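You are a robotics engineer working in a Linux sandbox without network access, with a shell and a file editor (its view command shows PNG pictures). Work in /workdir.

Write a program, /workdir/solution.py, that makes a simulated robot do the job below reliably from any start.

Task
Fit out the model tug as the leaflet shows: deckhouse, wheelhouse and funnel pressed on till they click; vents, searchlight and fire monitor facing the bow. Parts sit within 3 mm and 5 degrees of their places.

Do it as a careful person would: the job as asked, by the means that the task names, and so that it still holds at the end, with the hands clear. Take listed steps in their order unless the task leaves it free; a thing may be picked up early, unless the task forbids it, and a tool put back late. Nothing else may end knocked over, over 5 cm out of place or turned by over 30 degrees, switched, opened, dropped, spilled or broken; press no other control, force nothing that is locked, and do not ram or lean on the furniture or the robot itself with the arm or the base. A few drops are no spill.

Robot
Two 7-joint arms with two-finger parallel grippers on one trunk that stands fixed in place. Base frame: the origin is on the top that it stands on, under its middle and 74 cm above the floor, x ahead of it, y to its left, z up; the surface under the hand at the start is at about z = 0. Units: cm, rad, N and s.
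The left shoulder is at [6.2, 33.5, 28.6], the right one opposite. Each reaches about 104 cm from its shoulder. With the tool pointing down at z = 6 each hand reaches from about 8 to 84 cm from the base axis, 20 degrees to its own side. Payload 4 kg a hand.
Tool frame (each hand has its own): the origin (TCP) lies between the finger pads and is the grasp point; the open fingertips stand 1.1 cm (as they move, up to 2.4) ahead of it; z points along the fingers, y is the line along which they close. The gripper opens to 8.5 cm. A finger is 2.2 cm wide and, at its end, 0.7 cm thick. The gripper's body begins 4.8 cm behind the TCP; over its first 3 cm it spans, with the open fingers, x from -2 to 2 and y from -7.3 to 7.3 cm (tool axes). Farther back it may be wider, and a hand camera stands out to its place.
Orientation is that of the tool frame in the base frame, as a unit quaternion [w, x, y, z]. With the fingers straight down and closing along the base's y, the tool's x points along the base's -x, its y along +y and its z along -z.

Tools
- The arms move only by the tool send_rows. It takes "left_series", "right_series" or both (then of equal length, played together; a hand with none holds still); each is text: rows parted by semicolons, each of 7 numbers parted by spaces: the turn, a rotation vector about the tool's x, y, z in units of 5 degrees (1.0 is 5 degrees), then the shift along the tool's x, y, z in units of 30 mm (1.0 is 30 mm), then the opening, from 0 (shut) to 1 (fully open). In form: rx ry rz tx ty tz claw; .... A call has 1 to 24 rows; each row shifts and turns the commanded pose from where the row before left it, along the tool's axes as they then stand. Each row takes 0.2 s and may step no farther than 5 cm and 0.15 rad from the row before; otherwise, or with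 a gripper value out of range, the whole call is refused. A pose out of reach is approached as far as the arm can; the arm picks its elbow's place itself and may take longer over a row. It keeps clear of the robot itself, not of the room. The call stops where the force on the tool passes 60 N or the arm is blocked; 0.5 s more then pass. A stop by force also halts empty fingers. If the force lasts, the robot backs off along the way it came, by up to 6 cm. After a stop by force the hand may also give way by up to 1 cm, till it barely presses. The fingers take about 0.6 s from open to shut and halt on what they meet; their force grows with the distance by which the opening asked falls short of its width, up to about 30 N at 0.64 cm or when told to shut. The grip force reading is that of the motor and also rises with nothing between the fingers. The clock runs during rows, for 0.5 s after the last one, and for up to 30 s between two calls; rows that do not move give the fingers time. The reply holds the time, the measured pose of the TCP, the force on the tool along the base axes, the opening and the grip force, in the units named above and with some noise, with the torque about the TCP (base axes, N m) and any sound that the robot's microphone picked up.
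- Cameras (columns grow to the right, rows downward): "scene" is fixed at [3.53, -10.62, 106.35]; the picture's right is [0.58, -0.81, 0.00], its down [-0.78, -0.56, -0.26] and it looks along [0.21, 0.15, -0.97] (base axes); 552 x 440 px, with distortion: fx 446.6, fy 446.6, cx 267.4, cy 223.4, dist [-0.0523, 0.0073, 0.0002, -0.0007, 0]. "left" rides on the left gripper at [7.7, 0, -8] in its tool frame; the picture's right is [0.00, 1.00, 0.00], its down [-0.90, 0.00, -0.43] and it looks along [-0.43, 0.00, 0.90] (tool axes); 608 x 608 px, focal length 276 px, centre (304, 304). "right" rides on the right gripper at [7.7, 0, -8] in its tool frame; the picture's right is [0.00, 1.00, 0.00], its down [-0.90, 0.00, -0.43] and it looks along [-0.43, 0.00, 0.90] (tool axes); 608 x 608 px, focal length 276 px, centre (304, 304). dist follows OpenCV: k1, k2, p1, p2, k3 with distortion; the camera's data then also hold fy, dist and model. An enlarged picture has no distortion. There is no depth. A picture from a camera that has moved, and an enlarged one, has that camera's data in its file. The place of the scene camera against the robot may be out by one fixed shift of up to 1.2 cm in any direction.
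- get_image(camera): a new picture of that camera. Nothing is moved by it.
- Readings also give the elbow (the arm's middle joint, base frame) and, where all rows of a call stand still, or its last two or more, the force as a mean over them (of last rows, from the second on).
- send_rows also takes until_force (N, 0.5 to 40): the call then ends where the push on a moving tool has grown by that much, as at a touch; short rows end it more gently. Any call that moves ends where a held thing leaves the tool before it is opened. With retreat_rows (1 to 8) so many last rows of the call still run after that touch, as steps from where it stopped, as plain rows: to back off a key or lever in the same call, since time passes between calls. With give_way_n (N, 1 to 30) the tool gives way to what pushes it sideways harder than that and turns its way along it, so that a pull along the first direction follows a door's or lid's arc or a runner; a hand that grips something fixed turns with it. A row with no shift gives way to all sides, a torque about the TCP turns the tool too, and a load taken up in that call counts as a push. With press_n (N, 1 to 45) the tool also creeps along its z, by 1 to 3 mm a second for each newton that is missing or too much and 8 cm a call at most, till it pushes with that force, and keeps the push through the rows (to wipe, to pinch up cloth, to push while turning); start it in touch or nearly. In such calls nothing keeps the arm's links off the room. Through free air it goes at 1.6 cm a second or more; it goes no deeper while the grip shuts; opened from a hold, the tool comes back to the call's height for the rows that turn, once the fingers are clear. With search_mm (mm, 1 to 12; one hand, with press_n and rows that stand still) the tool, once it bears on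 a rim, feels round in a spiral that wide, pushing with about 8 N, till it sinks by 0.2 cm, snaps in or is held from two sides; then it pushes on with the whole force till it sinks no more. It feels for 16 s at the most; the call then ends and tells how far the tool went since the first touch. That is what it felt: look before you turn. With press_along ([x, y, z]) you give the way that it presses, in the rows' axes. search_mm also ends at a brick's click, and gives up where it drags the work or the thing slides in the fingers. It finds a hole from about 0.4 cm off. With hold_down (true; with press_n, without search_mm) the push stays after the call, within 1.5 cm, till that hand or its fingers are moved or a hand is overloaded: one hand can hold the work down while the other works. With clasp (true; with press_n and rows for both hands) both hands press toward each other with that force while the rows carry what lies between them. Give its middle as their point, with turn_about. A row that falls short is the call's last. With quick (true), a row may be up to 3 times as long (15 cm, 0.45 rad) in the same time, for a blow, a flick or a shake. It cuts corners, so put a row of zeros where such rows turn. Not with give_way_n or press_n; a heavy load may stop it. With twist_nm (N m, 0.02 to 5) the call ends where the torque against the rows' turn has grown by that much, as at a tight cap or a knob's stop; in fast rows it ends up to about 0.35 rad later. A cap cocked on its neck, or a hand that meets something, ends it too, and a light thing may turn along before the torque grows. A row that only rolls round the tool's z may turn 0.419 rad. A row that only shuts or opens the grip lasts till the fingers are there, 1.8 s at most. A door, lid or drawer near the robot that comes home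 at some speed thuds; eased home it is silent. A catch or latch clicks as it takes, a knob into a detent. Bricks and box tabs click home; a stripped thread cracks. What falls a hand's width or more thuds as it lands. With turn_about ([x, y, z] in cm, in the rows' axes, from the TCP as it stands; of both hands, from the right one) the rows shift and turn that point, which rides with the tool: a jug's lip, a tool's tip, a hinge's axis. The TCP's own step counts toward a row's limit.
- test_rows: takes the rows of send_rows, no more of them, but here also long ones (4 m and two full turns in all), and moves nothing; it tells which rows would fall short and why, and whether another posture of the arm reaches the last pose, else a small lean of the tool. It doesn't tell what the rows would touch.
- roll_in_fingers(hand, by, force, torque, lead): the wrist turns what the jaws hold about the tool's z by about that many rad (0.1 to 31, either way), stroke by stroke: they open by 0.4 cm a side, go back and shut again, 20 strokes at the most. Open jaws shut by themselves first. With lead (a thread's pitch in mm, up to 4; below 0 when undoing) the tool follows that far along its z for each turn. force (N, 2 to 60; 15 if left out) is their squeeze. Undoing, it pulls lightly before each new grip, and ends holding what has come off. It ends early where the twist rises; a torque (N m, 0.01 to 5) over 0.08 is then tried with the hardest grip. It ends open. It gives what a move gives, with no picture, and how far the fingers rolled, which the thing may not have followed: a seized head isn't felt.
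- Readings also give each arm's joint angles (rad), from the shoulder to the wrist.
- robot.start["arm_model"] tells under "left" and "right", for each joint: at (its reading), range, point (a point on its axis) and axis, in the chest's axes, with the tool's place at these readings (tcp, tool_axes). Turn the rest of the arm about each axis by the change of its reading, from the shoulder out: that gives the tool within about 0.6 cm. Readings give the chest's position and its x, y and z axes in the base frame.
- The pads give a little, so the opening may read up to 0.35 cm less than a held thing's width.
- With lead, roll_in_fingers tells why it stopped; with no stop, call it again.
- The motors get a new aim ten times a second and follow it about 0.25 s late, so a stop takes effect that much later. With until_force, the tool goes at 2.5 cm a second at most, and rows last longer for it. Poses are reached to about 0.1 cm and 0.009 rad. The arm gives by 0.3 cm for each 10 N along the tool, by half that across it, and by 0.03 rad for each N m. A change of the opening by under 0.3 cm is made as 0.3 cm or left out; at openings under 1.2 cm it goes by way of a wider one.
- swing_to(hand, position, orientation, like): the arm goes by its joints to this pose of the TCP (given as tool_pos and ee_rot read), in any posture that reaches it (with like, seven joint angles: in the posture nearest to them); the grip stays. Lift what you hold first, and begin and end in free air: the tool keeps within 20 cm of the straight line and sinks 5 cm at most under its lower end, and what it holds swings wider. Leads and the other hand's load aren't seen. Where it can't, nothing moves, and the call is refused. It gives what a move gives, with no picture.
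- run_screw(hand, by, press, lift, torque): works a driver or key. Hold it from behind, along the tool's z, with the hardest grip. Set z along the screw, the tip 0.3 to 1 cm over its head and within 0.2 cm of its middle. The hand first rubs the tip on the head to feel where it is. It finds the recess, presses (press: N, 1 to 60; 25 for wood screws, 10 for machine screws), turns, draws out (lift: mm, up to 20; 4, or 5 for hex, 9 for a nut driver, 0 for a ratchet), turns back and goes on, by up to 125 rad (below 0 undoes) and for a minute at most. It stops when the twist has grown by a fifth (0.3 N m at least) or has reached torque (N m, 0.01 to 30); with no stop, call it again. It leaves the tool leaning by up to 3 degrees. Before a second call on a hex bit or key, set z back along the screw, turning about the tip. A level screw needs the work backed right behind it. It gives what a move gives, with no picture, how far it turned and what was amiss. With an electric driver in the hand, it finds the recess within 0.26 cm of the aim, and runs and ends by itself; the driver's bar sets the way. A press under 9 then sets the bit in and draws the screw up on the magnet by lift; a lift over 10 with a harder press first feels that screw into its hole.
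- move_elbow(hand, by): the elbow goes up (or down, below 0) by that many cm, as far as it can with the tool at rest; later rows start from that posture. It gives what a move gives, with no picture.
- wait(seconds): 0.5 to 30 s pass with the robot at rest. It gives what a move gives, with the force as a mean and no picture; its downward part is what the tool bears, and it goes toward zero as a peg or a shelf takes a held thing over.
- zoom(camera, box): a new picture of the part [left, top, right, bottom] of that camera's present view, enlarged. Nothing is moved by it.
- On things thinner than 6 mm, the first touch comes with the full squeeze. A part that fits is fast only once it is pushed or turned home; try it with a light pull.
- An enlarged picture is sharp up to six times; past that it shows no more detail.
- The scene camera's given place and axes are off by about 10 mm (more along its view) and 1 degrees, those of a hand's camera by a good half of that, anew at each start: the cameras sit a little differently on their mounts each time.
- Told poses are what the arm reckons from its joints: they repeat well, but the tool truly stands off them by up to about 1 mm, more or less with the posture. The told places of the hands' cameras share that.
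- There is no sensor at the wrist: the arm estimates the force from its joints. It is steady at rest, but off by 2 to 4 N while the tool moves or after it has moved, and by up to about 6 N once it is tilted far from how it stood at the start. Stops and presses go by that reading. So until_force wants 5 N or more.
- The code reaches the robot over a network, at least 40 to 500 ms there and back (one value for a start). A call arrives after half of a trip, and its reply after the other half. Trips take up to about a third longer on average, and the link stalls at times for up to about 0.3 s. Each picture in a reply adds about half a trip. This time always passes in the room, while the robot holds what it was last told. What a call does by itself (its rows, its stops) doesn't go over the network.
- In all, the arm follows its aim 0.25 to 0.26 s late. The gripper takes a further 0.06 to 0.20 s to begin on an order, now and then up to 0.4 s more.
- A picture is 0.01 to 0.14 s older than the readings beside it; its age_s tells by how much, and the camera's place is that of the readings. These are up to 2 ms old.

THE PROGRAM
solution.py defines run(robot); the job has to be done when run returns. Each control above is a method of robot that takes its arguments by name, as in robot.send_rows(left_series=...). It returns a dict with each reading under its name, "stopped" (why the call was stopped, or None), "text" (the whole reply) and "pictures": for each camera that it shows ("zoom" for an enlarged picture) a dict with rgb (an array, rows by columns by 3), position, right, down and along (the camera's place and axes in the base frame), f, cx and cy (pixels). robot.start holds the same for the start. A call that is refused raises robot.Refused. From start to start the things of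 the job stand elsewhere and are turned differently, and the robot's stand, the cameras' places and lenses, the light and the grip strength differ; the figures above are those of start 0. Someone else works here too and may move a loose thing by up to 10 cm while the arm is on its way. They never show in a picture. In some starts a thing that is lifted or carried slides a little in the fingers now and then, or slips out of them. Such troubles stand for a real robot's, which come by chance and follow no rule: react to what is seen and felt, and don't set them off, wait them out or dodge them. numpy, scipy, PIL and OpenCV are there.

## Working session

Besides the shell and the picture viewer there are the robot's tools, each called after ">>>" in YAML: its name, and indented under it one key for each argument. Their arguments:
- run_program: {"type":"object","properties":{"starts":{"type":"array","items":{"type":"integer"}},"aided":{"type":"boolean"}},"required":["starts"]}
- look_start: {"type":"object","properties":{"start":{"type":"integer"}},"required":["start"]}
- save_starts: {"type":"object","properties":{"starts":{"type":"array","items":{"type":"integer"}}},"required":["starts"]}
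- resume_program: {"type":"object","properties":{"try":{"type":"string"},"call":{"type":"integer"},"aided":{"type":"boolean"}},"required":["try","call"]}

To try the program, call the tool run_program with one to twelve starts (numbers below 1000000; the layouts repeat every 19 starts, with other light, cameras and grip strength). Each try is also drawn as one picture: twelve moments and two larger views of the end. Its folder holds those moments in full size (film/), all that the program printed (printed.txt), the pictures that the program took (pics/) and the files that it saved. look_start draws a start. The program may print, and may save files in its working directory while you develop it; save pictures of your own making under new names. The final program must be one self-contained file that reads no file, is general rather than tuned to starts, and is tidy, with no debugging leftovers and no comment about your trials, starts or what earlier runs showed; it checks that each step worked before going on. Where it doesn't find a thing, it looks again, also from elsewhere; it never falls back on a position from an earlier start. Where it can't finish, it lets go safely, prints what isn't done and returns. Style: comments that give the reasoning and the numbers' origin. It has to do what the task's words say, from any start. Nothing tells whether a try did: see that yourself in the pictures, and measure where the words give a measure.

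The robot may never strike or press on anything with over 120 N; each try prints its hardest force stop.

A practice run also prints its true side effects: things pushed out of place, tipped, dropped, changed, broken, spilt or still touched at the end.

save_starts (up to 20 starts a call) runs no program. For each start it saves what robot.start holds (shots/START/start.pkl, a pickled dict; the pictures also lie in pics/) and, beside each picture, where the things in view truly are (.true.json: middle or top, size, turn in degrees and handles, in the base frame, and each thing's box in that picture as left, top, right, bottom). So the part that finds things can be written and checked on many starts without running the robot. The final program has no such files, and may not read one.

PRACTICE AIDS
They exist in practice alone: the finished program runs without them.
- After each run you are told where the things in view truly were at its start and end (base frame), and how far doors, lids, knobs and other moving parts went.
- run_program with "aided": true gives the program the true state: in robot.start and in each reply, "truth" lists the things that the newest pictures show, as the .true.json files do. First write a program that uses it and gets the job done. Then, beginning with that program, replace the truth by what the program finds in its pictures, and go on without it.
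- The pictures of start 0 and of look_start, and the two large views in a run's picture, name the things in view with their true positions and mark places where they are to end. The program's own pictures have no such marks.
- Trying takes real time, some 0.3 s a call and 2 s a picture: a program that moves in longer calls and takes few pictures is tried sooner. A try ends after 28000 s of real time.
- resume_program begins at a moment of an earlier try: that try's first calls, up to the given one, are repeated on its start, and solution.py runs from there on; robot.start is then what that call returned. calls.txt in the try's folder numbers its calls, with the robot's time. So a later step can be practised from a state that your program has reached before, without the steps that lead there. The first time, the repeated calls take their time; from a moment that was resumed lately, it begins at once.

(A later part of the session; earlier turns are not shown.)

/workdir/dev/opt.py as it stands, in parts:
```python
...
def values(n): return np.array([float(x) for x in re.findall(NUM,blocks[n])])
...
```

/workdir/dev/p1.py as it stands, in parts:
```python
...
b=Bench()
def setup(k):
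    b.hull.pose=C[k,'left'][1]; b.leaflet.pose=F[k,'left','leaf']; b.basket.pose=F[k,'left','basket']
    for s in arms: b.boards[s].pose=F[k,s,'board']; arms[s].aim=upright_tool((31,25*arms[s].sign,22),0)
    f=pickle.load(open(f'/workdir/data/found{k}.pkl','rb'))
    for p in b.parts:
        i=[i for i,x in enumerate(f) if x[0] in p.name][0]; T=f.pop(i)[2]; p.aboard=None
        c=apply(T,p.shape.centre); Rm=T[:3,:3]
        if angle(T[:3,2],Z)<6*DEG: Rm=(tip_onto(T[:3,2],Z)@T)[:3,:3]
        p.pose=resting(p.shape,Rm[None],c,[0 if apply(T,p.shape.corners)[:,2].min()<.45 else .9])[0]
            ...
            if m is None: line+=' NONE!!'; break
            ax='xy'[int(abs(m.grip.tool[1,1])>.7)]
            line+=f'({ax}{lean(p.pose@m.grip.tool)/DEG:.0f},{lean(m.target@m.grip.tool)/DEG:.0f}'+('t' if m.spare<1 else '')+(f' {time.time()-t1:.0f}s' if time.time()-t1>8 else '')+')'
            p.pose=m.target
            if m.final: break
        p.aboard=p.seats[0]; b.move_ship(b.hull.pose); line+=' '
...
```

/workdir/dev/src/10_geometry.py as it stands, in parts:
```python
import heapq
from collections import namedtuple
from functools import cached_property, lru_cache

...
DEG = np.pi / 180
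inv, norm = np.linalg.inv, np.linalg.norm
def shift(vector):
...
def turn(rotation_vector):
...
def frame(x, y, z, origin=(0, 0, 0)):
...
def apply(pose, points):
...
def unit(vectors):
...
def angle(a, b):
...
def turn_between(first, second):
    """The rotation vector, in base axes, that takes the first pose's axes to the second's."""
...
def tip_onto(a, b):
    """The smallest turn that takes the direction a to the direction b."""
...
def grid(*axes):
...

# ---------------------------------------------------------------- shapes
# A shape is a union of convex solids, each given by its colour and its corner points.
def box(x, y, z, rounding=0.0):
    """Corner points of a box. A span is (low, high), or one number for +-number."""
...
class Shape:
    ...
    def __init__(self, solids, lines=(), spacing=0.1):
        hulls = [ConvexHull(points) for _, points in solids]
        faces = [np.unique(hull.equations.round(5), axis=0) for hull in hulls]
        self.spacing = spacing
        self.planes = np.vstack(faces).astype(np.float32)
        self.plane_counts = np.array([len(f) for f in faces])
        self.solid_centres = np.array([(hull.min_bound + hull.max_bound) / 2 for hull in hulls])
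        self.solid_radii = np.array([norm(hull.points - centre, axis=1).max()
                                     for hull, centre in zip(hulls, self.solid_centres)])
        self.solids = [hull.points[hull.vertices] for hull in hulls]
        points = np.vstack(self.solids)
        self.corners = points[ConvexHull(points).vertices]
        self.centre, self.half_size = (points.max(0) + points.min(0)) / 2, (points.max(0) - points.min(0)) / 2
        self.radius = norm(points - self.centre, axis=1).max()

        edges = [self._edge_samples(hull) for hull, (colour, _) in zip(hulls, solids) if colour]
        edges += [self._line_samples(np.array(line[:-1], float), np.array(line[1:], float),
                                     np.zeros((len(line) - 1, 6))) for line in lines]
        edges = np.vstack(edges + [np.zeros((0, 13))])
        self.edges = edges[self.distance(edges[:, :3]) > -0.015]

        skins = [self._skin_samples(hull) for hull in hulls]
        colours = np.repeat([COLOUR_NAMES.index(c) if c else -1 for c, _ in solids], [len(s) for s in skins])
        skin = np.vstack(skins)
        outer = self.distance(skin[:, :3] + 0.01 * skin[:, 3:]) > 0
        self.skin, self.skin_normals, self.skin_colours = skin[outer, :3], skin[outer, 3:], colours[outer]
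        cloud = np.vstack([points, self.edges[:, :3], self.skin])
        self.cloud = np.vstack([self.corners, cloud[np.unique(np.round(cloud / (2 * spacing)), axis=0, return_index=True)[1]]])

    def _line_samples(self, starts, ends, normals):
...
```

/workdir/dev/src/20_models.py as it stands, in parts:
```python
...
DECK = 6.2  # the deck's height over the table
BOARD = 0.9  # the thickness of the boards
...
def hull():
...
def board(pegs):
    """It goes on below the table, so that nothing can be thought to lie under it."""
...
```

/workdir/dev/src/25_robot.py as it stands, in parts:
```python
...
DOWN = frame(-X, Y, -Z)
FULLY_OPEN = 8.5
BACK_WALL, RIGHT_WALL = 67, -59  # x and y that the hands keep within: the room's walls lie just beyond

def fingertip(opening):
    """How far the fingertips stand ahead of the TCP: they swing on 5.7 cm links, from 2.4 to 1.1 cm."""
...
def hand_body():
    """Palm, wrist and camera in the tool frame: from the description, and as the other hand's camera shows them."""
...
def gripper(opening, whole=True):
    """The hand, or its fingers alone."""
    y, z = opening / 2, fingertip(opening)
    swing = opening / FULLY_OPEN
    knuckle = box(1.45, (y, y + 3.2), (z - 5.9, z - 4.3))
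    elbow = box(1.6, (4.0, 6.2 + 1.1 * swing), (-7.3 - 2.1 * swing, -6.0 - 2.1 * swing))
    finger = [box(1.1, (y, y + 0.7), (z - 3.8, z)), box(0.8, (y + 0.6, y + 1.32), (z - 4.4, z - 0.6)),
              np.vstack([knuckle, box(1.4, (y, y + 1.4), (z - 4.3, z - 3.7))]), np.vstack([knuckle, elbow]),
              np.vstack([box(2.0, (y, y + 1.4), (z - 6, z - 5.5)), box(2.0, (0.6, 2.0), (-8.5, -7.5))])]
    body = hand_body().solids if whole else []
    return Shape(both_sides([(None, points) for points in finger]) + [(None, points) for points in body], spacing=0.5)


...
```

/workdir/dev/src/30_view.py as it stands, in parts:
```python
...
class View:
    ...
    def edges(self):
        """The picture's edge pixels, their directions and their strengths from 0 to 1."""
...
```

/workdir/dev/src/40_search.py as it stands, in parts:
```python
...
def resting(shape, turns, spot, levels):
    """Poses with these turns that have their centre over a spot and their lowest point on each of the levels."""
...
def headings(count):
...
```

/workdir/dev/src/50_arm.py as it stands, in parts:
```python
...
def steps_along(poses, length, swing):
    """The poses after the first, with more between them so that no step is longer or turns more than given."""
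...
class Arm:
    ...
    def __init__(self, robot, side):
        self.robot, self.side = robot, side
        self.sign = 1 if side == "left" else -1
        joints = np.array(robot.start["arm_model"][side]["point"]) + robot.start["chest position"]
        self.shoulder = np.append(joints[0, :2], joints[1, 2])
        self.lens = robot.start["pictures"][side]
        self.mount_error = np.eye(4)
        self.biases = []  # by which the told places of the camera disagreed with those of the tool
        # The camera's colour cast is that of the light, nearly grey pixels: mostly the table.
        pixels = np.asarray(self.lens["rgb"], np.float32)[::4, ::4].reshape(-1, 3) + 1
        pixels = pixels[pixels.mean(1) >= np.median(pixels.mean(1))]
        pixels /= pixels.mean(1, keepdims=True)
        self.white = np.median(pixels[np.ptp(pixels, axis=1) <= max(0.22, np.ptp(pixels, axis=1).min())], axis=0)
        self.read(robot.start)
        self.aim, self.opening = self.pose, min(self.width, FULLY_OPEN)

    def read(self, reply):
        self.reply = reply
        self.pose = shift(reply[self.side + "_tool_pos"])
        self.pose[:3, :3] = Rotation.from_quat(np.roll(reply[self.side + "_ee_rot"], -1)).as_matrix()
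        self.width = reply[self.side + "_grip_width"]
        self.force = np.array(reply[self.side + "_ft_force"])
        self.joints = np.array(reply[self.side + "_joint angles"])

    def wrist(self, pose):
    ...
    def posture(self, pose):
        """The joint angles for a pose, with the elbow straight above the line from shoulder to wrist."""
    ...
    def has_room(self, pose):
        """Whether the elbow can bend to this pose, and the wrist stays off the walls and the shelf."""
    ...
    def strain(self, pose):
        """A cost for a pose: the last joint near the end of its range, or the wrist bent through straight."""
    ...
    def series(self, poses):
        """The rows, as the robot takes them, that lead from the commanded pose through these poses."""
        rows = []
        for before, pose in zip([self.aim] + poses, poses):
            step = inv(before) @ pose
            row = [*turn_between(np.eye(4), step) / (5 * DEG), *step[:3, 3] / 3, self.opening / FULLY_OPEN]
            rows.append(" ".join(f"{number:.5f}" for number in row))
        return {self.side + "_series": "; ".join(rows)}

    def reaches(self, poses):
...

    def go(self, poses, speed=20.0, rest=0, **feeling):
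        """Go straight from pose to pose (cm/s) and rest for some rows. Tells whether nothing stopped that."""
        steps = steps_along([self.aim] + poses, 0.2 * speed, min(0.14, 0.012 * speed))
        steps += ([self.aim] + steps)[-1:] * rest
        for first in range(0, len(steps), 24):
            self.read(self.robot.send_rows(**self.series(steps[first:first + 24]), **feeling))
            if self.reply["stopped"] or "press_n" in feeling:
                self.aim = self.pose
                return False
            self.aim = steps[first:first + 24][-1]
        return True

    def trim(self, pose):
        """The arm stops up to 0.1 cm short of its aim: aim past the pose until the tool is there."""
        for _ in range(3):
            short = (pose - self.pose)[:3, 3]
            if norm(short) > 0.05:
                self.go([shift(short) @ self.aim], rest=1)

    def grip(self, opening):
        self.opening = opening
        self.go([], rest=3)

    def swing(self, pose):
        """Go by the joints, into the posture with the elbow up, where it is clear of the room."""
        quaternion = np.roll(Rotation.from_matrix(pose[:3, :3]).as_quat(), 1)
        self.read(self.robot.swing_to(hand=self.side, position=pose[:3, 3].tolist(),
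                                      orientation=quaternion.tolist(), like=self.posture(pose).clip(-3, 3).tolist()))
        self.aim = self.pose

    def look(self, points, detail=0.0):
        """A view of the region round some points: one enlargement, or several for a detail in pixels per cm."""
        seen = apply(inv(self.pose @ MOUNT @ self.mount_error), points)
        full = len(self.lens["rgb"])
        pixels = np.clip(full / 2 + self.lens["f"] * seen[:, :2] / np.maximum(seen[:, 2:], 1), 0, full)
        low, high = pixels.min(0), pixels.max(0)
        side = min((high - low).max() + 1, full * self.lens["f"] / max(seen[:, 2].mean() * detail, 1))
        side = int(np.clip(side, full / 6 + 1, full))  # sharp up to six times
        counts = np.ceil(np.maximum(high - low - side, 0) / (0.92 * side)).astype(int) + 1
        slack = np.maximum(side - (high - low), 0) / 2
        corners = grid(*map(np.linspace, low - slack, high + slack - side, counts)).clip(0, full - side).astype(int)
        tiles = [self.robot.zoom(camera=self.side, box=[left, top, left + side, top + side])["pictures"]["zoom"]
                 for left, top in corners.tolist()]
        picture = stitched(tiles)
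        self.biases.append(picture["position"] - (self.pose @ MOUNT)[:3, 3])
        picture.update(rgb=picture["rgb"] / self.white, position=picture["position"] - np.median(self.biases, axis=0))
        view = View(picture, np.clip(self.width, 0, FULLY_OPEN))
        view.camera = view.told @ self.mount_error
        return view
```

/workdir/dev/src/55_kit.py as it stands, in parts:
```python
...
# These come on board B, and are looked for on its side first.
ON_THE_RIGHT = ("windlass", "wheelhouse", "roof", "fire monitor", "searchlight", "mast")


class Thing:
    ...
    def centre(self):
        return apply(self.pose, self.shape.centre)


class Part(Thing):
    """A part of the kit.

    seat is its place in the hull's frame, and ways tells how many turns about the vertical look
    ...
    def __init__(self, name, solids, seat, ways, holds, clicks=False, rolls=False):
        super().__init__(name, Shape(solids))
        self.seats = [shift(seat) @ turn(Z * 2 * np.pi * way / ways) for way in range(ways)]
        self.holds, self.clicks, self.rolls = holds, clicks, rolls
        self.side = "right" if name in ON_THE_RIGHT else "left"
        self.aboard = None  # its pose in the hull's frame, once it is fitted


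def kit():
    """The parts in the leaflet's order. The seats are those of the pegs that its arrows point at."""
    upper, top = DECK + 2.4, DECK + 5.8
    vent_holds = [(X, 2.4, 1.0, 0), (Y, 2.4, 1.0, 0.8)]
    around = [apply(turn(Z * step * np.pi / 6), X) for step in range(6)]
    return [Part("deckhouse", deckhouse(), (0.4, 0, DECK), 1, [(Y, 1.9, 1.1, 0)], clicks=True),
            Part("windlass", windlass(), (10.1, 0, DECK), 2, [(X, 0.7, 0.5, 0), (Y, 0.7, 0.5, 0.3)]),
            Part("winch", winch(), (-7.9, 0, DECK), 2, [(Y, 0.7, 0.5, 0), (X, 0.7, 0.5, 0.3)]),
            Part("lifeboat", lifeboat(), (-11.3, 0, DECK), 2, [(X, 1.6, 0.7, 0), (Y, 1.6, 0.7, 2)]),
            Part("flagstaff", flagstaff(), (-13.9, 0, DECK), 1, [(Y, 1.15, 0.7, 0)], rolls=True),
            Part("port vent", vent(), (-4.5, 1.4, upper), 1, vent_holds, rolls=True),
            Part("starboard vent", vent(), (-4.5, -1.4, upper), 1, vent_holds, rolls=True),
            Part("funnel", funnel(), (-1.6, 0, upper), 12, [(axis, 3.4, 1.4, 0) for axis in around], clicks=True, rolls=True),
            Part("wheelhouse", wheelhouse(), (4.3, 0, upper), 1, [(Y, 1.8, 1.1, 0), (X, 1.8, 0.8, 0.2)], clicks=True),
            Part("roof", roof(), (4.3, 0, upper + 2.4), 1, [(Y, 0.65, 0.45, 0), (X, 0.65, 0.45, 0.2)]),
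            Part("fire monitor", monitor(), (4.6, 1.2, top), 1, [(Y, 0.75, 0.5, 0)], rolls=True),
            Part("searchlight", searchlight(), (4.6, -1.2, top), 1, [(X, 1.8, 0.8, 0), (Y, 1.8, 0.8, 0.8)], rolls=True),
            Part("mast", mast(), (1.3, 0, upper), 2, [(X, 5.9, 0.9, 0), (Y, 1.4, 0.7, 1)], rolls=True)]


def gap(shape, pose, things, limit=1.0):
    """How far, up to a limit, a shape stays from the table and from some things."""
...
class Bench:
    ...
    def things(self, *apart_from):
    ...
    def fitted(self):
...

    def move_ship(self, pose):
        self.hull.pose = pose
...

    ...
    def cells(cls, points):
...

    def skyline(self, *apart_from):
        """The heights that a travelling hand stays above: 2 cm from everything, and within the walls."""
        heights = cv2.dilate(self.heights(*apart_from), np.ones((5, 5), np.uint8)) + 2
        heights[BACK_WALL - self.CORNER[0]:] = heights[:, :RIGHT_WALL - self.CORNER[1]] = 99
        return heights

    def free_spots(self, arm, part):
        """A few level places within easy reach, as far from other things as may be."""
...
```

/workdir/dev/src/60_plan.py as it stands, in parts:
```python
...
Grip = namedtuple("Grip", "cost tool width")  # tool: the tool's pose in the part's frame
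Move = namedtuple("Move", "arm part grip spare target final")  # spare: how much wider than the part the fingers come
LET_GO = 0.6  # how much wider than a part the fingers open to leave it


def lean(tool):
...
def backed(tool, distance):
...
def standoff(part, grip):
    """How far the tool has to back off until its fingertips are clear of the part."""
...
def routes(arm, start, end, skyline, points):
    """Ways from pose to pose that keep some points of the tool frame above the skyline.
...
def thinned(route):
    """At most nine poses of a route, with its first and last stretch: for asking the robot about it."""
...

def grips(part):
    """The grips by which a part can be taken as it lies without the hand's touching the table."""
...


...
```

```bash
cd /workdir/dev; python3 - <<'E'
s=open('src/10_geometry.py').read()
s=s.replace('''        cloud = np.vstack([points, self.edges[:, :3], self.skin])
        self.cloud = np.vstack([self.corners, cloud[np.unique(np.round(cloud / (2 * spacing)), axis=0, return_index=True)[1]]])
''','''        self.cloud = np.vstack([sparse(points, spacing), sparse(np.vstack([self.edges[:, :3], self.skin]), 2 * spacing)])
''')
s=s.replace('''# ---------------------------------------------------------------- shapes''','''def sparse(points, cell):
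    """One of the points in each cell of a grid."""
    return points[np.unique(np.round(points / cell), axis=0, return_index=True)[1]]


# ---------------------------------------------------------------- shapes''')
open('src/10_geometry.py','w').write(s)

s=open('src/50_arm.py').read()
s=s.replace('''        self.read(robot.start)
        self.aim, self.opening = self.pose, min(self.width, FULLY_OPEN)
''','''        self.clicks = 0
        self.read(robot.start)
        self.opening = min(self.width, FULLY_OPEN)
''')
s=s.replace('''        self.force = np.array(reply[self.side + "_ft_force"])
        self.joints = np.array(reply[self.side + "_joint angles"])
''','''        self.clicks += "snap" in reply["text"].partition("heard:")[2].split("\\n")[0]
''')
s=s.replace("that lead from the commanded pose through","that lead from where the tool is through").replace("zip([self.aim] + poses, poses)","zip([self.pose] + poses, poses)")
a=s.index("    def go(self"); b=s.index("    def look(self")
s=s[:a]+'''    def go(self, poses, speed=20.0, rest=0, **feeling):
        """Go straight from pose to pose (cm/s) and rest for some rows. Tells whether nothing stopped that."""
        steps = steps_along([self.pose] + poses, 0.2 * speed, min(0.14, 0.012 * speed))
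        steps += ([self.pose] + steps)[-1:] * rest
        for first in range(0, len(steps), 24):
            self.read(self.robot.send_rows(**self.series(steps[first:first + 24]), **feeling))
            if self.reply["stopped"]:
                return False
        return True

    def distance(self, pose):
        return norm((pose - self.pose)[:3, 3])

    def trim(self, pose):
        """Go exactly to a near pose. The arm ignores changes under 0.1 cm, so it comes down onto it by a longer step."""
        for _ in range(4):
            if self.distance(pose) > 0.04 or norm(turn_between(self.pose, pose)) > 0.006:
                self.go([shift(0.4 * Z) @ pose, pose], 10, rest=1)

    def grip(self, opening):
        self.opening = min(opening, FULLY_OPEN)
        self.go([], rest=3)

    def press_down(self, force, rows, **feeling):
        self.go([], rest=rows, press_n=force, press_along=(-self.pose[2, :3]).tolist(), **feeling)

    def raise_elbow(self):
        """Left to itself the elbow wanders sideways, in the end as far as the wall."""
        sideways = unit(np.cross(self.wrist(self.pose), Z))
        if abs((self.reply[self.side + "_elbow"] - self.shoulder) @ sideways) > 4:
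            self.read(self.robot.move_elbow(hand=self.side, by=5))

    def swing(self, pose):
        """Go by the joints, into the posture with the elbow up, where it is clear of the room."""
        quaternion = np.roll(Rotation.from_matrix(pose[:3, :3]).as_quat(), 1)
        self.read(self.robot.swing_to(hand=self.side, position=pose[:3, 3].tolist(),
                                      orientation=quaternion.tolist(), like=self.posture(pose).clip(-3, 3).tolist()))

'''+s[b:]
open('src/50_arm.py','w').write(s)

s=open('src/55_kit.py').read()
s=s.replace('''        return apply(self.pose, self.shape.centre)
''','''        return apply(self.pose, self.shape.centre)

    @property
    def top(self):
        return apply(self.pose, self.shape.corners)[:, 2].max()
''')
s=s.replace('''once it is fitted
''','''once it is fitted
        self.bad_grips = []
''')
s=s.replace('''    def move_ship(self''','''    def loose(self):
        return [part for part in self.parts if part.aboard is None and part.pose is not None]

    def ship_top(self):
        return max(thing.top for thing in [self.hull] + self.fitted())

    def beneath(self, spot):
        """What a part at about this height may lie on besides the table, each with the level of its top."""
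        if spot[2] < DECK:
            return [(board, BOARD) for board in self.boards.values() if board.pose is not None]
        tops = {"hull": DECK, "deckhouse": UPPER_DECK, "wheelhouse": UPPER_DECK + 2.4, "roof": TOP_DECK}
        return [(thing, tops[thing.name]) for thing in [self.hull] + self.fitted() if thing.name in tops]

    def move_ship(self''')
s=s.replace('''    upper, top = DECK + 2.4, DECK + 5.8
''','').replace("upper)","UPPER_DECK)").replace("upper + 2.4","UPPER_DECK + 2.4").replace(", top)",", TOP_DECK)")
s=s.replace('''"searchlight", "mast")
''','''"searchlight", "mast")
UPPER_DECK, TOP_DECK = DECK + 2.4, DECK + 5.8  # the tops of the deckhouse and of the roof
''')
open('src/55_kit.py','w').write(s)

s=open('src/60_plan.py').read()
a=s.index("def grips(part)")
s=s[:a]+'''def clearance(grip, up, floor):
    """How far the hand stays over a floor. Both the way up and the floor's level are in the part's frame."""
    return (apply(grip.tool, gripper(round(grip.width, 1)).corners) @ up).min() - floor


def fitting_grips(part):
    """The grips by which a part can be put on its seat."""
    for axis, height, reach, cost in part.holds:
        for pitch in DEG * np.arange(-32, 33, 8):
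            pinch = frame(np.cross(axis, -Z), axis, -Z, height * Z) @ turn(Y * pitch)
            x, y, z = apply(inv(pinch), part.shape.cloud).T
            for depth, aside in grid(np.linspace(reach, 0.3, 2 + int(reach / 0.6)), (0, -0.4, 0.4, -0.8, 0.8)):
                held = y[(abs(x - aside) < PAD_HALF_WIDTH) & (z < depth) & (z > depth - PAD_LENGTH)]
                width = np.ptp(held)
                tool = pinch @ shift((aside, held.min() + width / 2, depth - fingertip(width)))
                for flip in FLIPS:
                    yield Grip(cost + 0.5 * abs(pitch) + 1 - depth / reach + abs(aside), tool @ flip, width)


def any_grips(part, closings):
    """The grips, closing along one of some directions, at which the pads meet a part squarely at opposite places."""
    every = len(part.shape.skin) // 3000 + 1
    skin, normals, up = part.shape.skin[::every], part.shape.skin_normals[::every], part.pose[2, :3]
    for closing in (closing for closing in closings if abs(closing @ up) < 0.75):
        level, facing = unit(np.cross(up, closing)), normals @ closing
        for pitch in DEG * np.arange(-56, 57, 8):
            pinch = frame(level, closing, np.cross(level, closing), skin.mean(0)) @ turn(Y * pitch)
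            x, y, z = (points := apply(inv(pinch), skin)).T
            asides = np.linspace(x.min() - 0.6, x.max() + 0.6, 13)
            for aside, depth in grid(asides, np.linspace(z.min() + 0.4, z.max() + 0.3, 6 + int(np.ptp(z)))):
                inset = np.minimum(PAD_HALF_WIDTH - abs(x - aside), depth - z)
                between_pads = (inset > -0.08) & (z > depth - PAD_LENGTH)
                if not between_pads.any():
                    continue
                low, high = y[between_pads].min(), y[between_pads].max()
                sides = [between_pads & (inset > 0.15) & side
                         for side in ((y < low + 0.08) & (facing < -0.85), (y > high - 0.08) & (facing > 0.85))]
                if not (sides[0].any() and sides[1].any() and 0.2 < high - low < 7):
                    continue
                tool = pinch @ shift((aside, (low + high) / 2, depth - fingertip(high - low)))
                first, second = (points[side][::side.sum() // 40 + 1, ::2] for side in sides)
                skew = cdist(first, second).min() / (high - low)
                if skew < 0.3:
                    # Best are deep grips on faces that lie flat against the pads, near the part's middle.
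                    cost = sum(5 * (1 - abs(facing[side]).max()) + max(0.7 - inset[side].max(), 0) for side in sides)
                    cost += 3 * skew + 0.2 * norm(first.mean(0)) + 0.3 / (high - low)
                    for flip in FLIPS:
                        yield Grip(cost, tool @ flip, high - low)


def square_closings(part):
    """The part's own axes; and, since a round one may lie on any side, the level direction across it."""
    up = part.pose[2, :3]
    return [X, Y, Z] + ([unit(np.cross(Z, up))] if part.rolls and abs(up[2]) < 0.9 else [])


def oblique_closings(part):
    return [apply(turn(Z * way) @ turn(Y * slope), X) @ part.pose[:3, :3]
            for way, slope in DEG * grid(range(0, 180, 15), (0, -18, 18))]


def tightness(part, grip, pose, spare, others):
    """A cost for how near the hand comes to other things as it takes or leaves a part there; None if too near."""
    tool, shut, opened = pose @ grip.tool, gripper(round(grip.width, 1)), gripper(round(grip.width + spare, 1))
    itself = [Thing(part.name, part.shape, pose)]
    retreat = [(opened, backed(tool, back)) for back in (0, 1, 2.2, standoff(part, grip))]
    least = 0.6
    for hand, where in retreat + [(shut, shift(lift * Z) @ tool) for lift in (0, 1.5, 3.5)]:
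        least = gap(hand, where, others, least)
        if least < 0.06:
            return None
    # Behind the fingers the hand's shape is known less well.
    if gap(hand_body(), tool, others + itself) < 0.7 or any(gap(hand, where, itself, 0.1) < 0.04 for hand, where in retreat):
        return None
    return 0.12 / least - 0.2


def pickup(bench, arm, part, grip):
    """A cost for taking a part by a grip, and the spare opening that there is room for; None if it cannot be done."""
    tool = part.pose @ grip.tool
    if all(map(arm.has_room, (tool, backed(tool, standoff(part, grip)), shift(LIFT * Z) @ tool))):
        for spare, extra in ((1.5, 0), (0.9, 0.4), (0.5, 1.2)):
            cost = tightness(part, grip, part.pose, spare, bench.things(part))
            if cost is not None:
                return cost + extra, spare
    return None


def load_points(part, grip):
    return np.vstack([gripper(round(grip.width, 1)).cloud, apply(inv(grip.tool), part.shape.cloud[::5])])


def can_do(bench, move):
    """Whether the arm gets to the part and from there to the target, by the robot's own judgement."""
    arm, part, grip = move.arm, move.part, move.grip
    take, leave = part.pose @ grip.tool, move.target @ grip.tool
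    back = standoff(part, grip)
    for there in routes(arm, arm.pose, backed(take, back), bench.skyline(EMPTY_FLOOR), gripper(FULLY_OPEN).cloud):
        if arm.reaches(thinned(there) + [take]):
            skyline = bench.skyline(bench.ship_top() + 1 if move.final else LIFT, part)
            return any(arm.reaches(thinned(there) + [take] + thinned(onward) + [backed(leave, back)])
                       for onward in routes(arm, take, leave, skyline, load_points(part, grip)))
    return False


def usable(part, grips, stances, most_lean, most_drop):
    """Pair grips with stances, each a cost and the part's direction that is to point up.

    Gives, cheapest first, rows of cost, grip, that direction, and the height from which the part
    has to drop because a fingertip would meet the floor before it does.
    """
    rows = []
    stances = [(cost, up, (part.shape.corners @ up).min()) for cost, up in stances]
    for grip in grips:
        taking = lean(part.pose @ grip.tool)
        if taking < MOST_LEAN and clearance(grip, part.pose[2, :3], -part.pose[2, 3]) > 0.08:
            failures = sum(norm(grip.tool - bad.tool) < 1 for bad in part.bad_grips)
            for cost, up, floor in stances:
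                leaving, drop = angle(-grip.tool[:3, 2], up), max(0.12 - clearance(grip, up, floor), 0)
                if leaving < most_lean and drop <= most_drop:
                    rows.append((grip.cost + cost + failures + taking ** 2 + 2 * leaving ** 2 + 4 * drop, grip, up, drop))
    return sorted(rows, key=lambda row: row[0])


def best_move(bench, arm, part, rows, targets, final=False, wanted=lambda target: True):
    """The cheapest move by one of the usable rows to one of the targets(up, drop), each a cost and a pose.

    The tests take time, so each is made only when a move has come to be the cheapest without it.
    """
    others, tried, number, asked = bench.things(part), Counter(), itertools.count(), 0
    queue = [(cost + arm.strain(part.pose @ grip.tool), next(number), "take", (grip, up, drop))
             for cost, grip, up, drop in rows if arm.has_room(part.pose @ grip.tool)]
    heapq.heapify(queue)
    while queue and asked < 30:
        cost, _, test, item = heapq.heappop(queue)
        if test == "take":
            grip, up, drop = item
            kind = grip.tool[:3, :3].tobytes() + up.tobytes()
            if (final or tried[kind] < 1 and len(tried) < 12) and (taken := pickup(bench, arm, part, grip)):
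                tried[kind] += 1
                for extra, target in targets(up, drop):
                    if arm.has_room(target @ grip.tool):
                        heapq.heappush(queue, (cost + taken[0] + extra + arm.strain(target @ grip.tool), next(number), "leave",
                                               Move(arm, part, grip, taken[1], target, final)))
        elif test == "leave":
            extra = tightness(part, item.grip, item.target, LET_GO if final else SET_FREE, others)
            if extra is not None:
                heapq.heappush(queue, (cost + extra * final, next(number), "reach", item))
        elif wanted(item.target):
            if can_do(bench, item):
                return item
            asked += 1
    return None


def set_downs(part, spots):
    """Targets for best_move: the part at each of some spots, turned every way."""
    def targets(up, drop):
        turns = headings(12) @ tip_onto(up, Z)[:3, :3]
        return [(0.15 * rank, pose) for rank, spot in enumerate(spots) for pose in resting(part.shape, turns, spot, [spot[2] + drop])]
    return targets


def stances(part):
    """The ways to set a part down that bring it nearer to standing."""
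    up = part.pose[2, :3]
    found = [(0, Z)]
    if angle(up, Z) > 125 * DEG:  # too far for one move: onto a side first
        found += [(5, side) for side in (X, Y, -X, -Y)]
    elif angle(up, Z) > 60 * DEG and not part.rolls:  # a squat part drops onto its foot by itself
        found += [(8 * short, apply(turn(short * unit(np.cross(Z, up))), Z)) for short in DEG * np.array([10, 20, 28])]
    return found


def plan(bench, arm, part):
    """The next move for a part: to its seat; else to stand it up; else to where it can be stood up."""
    seats = [(0, bench.hull.pose @ seat) for seat in part.seats]
    rows = usable(part, fitting_grips(part), [(0, Z)], part.most_lean, 0)
    move = best_move(bench, arm, part, rows, lambda up, drop: seats, final=True)
    if move:
        return move
    rightings = usable(part, any_grips(part, square_closings(part)), stances(part), MOST_LEAN, 0.9)
    move = best_move(bench, arm, part, rightings, set_downs(part, bench.free_spots(arm, part)))
    kinds = list({grip.tool[:3, :3].tobytes(): grip for _, grip, _, _ in rightings[:200][::-1]}.values())

    def can_be_righted(pose):
        return not kinds or any(arm.has_room(backed(pose @ grip.tool, 6)) and arm.strain(pose @ grip.tool) < 0.8
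                                and tightness(part, grip, pose, 1.5, bench.things(part)) is not None for grip in kinds)

    return move or plan_aside(bench, arm, part, can_be_righted)


def plan_aside(bench, arm, part, wanted=lambda target: True):
    """A move that takes a part, just as it lies, to where there is room."""
    for closings in (square_closings(part), oblique_closings(part)):
        rows = usable(part, any_grips(part, closings), [(0, Z), (1, part.pose[2, :3])], MOST_LEAN, 0.5)
        move = best_move(bench, arm, part, rows, set_downs(part, bench.free_spots(arm, part)),
                         wanted=lambda target: target[2, 2] > 0.85 or wanted(target))
        if move:
            return move
    return None
'''
s=s.replace('''LET_GO = 0.6  # how much wider than a part the fingers open to leave it
''','''LET_GO, SET_FREE = 0.6, 1.6  # how much wider than a part the fingers open to leave it, aboard and on the table
LIFT = 3.5  # straight up, off any peg or edge, before a part is carried away
EMPTY_FLOOR = 13  # an empty hand travels above the tallest part, wherever that may stand
MOST_LEAN = 58 * DEG
FLIPS = (np.eye(4), turn(Z * np.pi))  # a grip is the same with the hand turned round
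''')
open('src/60_plan.py','w').write(s)

s=open('src/55_kit.py').read()
s=s.replace('''    def skyline(self, *apart_from):
        """The heights that a travelling hand stays above: 2 cm from everything, and within the walls."""
        heights = cv2.dilate(self.heights(*apart_from), np.ones((5, 5), np.uint8)) + 2
''','''    def skyline(self, floor, *apart_from):
        """The heights that a travelling hand stays above: a floor, 2 cm from everything, and the walls."""
        heights = np.maximum(cv2.dilate(self.heights(*apart_from), np.ones((5, 5), np.uint8)) + 2, floor)
''')
s=s.replace('''        self.side = "right" if''','''        self.most_lean = (18 if clicks else 34) * DEG  # of the hand that fits it: a hard push is best made straight
        self.side = "right" if''')
open('src/55_kit.py','w').write(s)
s=open('src/25_robot.py').read()
s=s.replace("FULLY_OPEN = 8.5\n","FULLY_OPEN, PAD_HALF_WIDTH, PAD_LENGTH = 8.5, 1.1, 3.8\n").replace("box(1.1, (y, y + 0.7), (z - 3.8, z))","box(PAD_HALF_WIDTH, (y, y + 0.7), (z - PAD_LENGTH, z))")
open('src/25_robot.py','w').write(s)
s=open('src/10_geometry.py').read()
s=s.replace("import heapq\nfrom collections import namedtuple","import heapq\nimport itertools\nfrom collections import Counter, namedtuple")
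open('src/10_geometry.py','w').write(s)
s=open('p1.py').read()
s=s.replace("arms[s].aim=","arms[s].pose=").replace("""+('t' if m.spare<1 else '')""","""+{1.5:'',.9:'t',.5:'T'}[m.spare]+(f" d{d:.1f}" if (d:=apply(m.target,p.shape.corners)[:,2].min()%.88)>.05 and d<.87 and not m.final else '')""")
s=s.replace("ax='xy'[int(abs(m.grip.tool[1,1])>.7)]","ax='xyz'[np.abs(m.grip.tool[:3,1]).argmax()]+'~'*int(np.abs(m.grip.tool[:3,1]).max()<.99)")
s=s.replace("p.pose=m.target\n","p.pose=m.target if m.final else resting(p.shape,m.target[None,:3,:3],apply(m.target,p.shape.centre),[.9*(b.heights(p)[b.cells(m.target[None,:3,3])][0]>.5)])[0]\n")
open('p1.py','w').write(s)
E
python3 mk.py; export OMP_NUM_THREADS=1; (timeout 550 python3 p1.py 0 3 4 11 13 > /tmp/pa.out 2>&1 &) ; timeout 550 python3 p1.py 5 8 15 18 16; cat /tmp/pa.out
```

```text
5: deckh(y) windl(x16,16) winch(y)(y) lifeb(x) flags(y8,8) port (y32,32) starb<86>(y40,46)(x) funne<90>(z)<90>(y~48,42)(x~) wheel(y) roof<18>(x18,0) fire (y) searc(x) mast<93>(y5,5)<93>(y40,53)(x)  28s
8: deckh<8>(y8,0) windl(x) winch<23>(y39,33)(y) lifeb(y32,32) flags(y8,8) port <82>(x~48,34)(x) starb(x) funne(x~16,16) wheel(y) roof<16>(y16,0) fire <91>(x~8,8)<91>(x~48,43 d0.5)(y) searc(x) mast(x)  12s
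15: deckh(y) windl(x) winch(x)(y) lifeb<80>(y48,32) flags(y16,16) port (x) starb(x) funne(y~8,8) wheel(y) roof(y) fire (y)(y) searc(x8,8) mast(x)  10s
18: deckh<7>(y7,0) windl(x) winch<18>(x~32,46 25s)(y) lifeb<80>(y24,24)<80>(y32,48 d0.1)(x) flags(y24,24) port <90>(x11,11)<90>(x49,42)(x) starb(x) funne<89>(x32,57T)(y~) wheel<21>(y29,16) roof(y) fire (y) searc(x) mast<93>(y40,40)<93>(y48,45)(x)  50s
16: deckh<8>(y8,0) windl(x8,8) winch(y24,24) lifeb(x8,8) flags(y8,8) port (x) starb(x) funne(y~) wheel(x) roof(y) fire (y)(y) searc(x) mast(x8,8)  13s
0: deckh(y) windl<115>(y24,24)<115>(y48,47)<20>(y0,20)(x) winch<104>(y0,0 8s)<104>(y48,56)(y) lifeb<25>(x25,0) flags(y8,8) port (y24,24) starb(y24,24)(x) funne(y~16,16) wheel(x8,8) roof(y) fire (y32,32) searc(x16,16) mast(x)  32s
3: deckh(y) windl<29>(x24,8) winch(y8,8) lifeb(y) flags(y8,8) port <90>(z24,24T)<90>(x49,42)(x) starb(x) funne(x~) wheel(y) roof<19>(y7,16) fire (y) searc(x) mast(x)  12s
4: deckh(y) windl(x8,8) winch(y16,16t)(y) lifeb(y8,8) flags(y24,24) port (x) starb(y32,32)(x) funne<92> NONE!! wheel(x8,8) roof(y) fire (y8,8) searc(x24,24) mast(x)  45s
```

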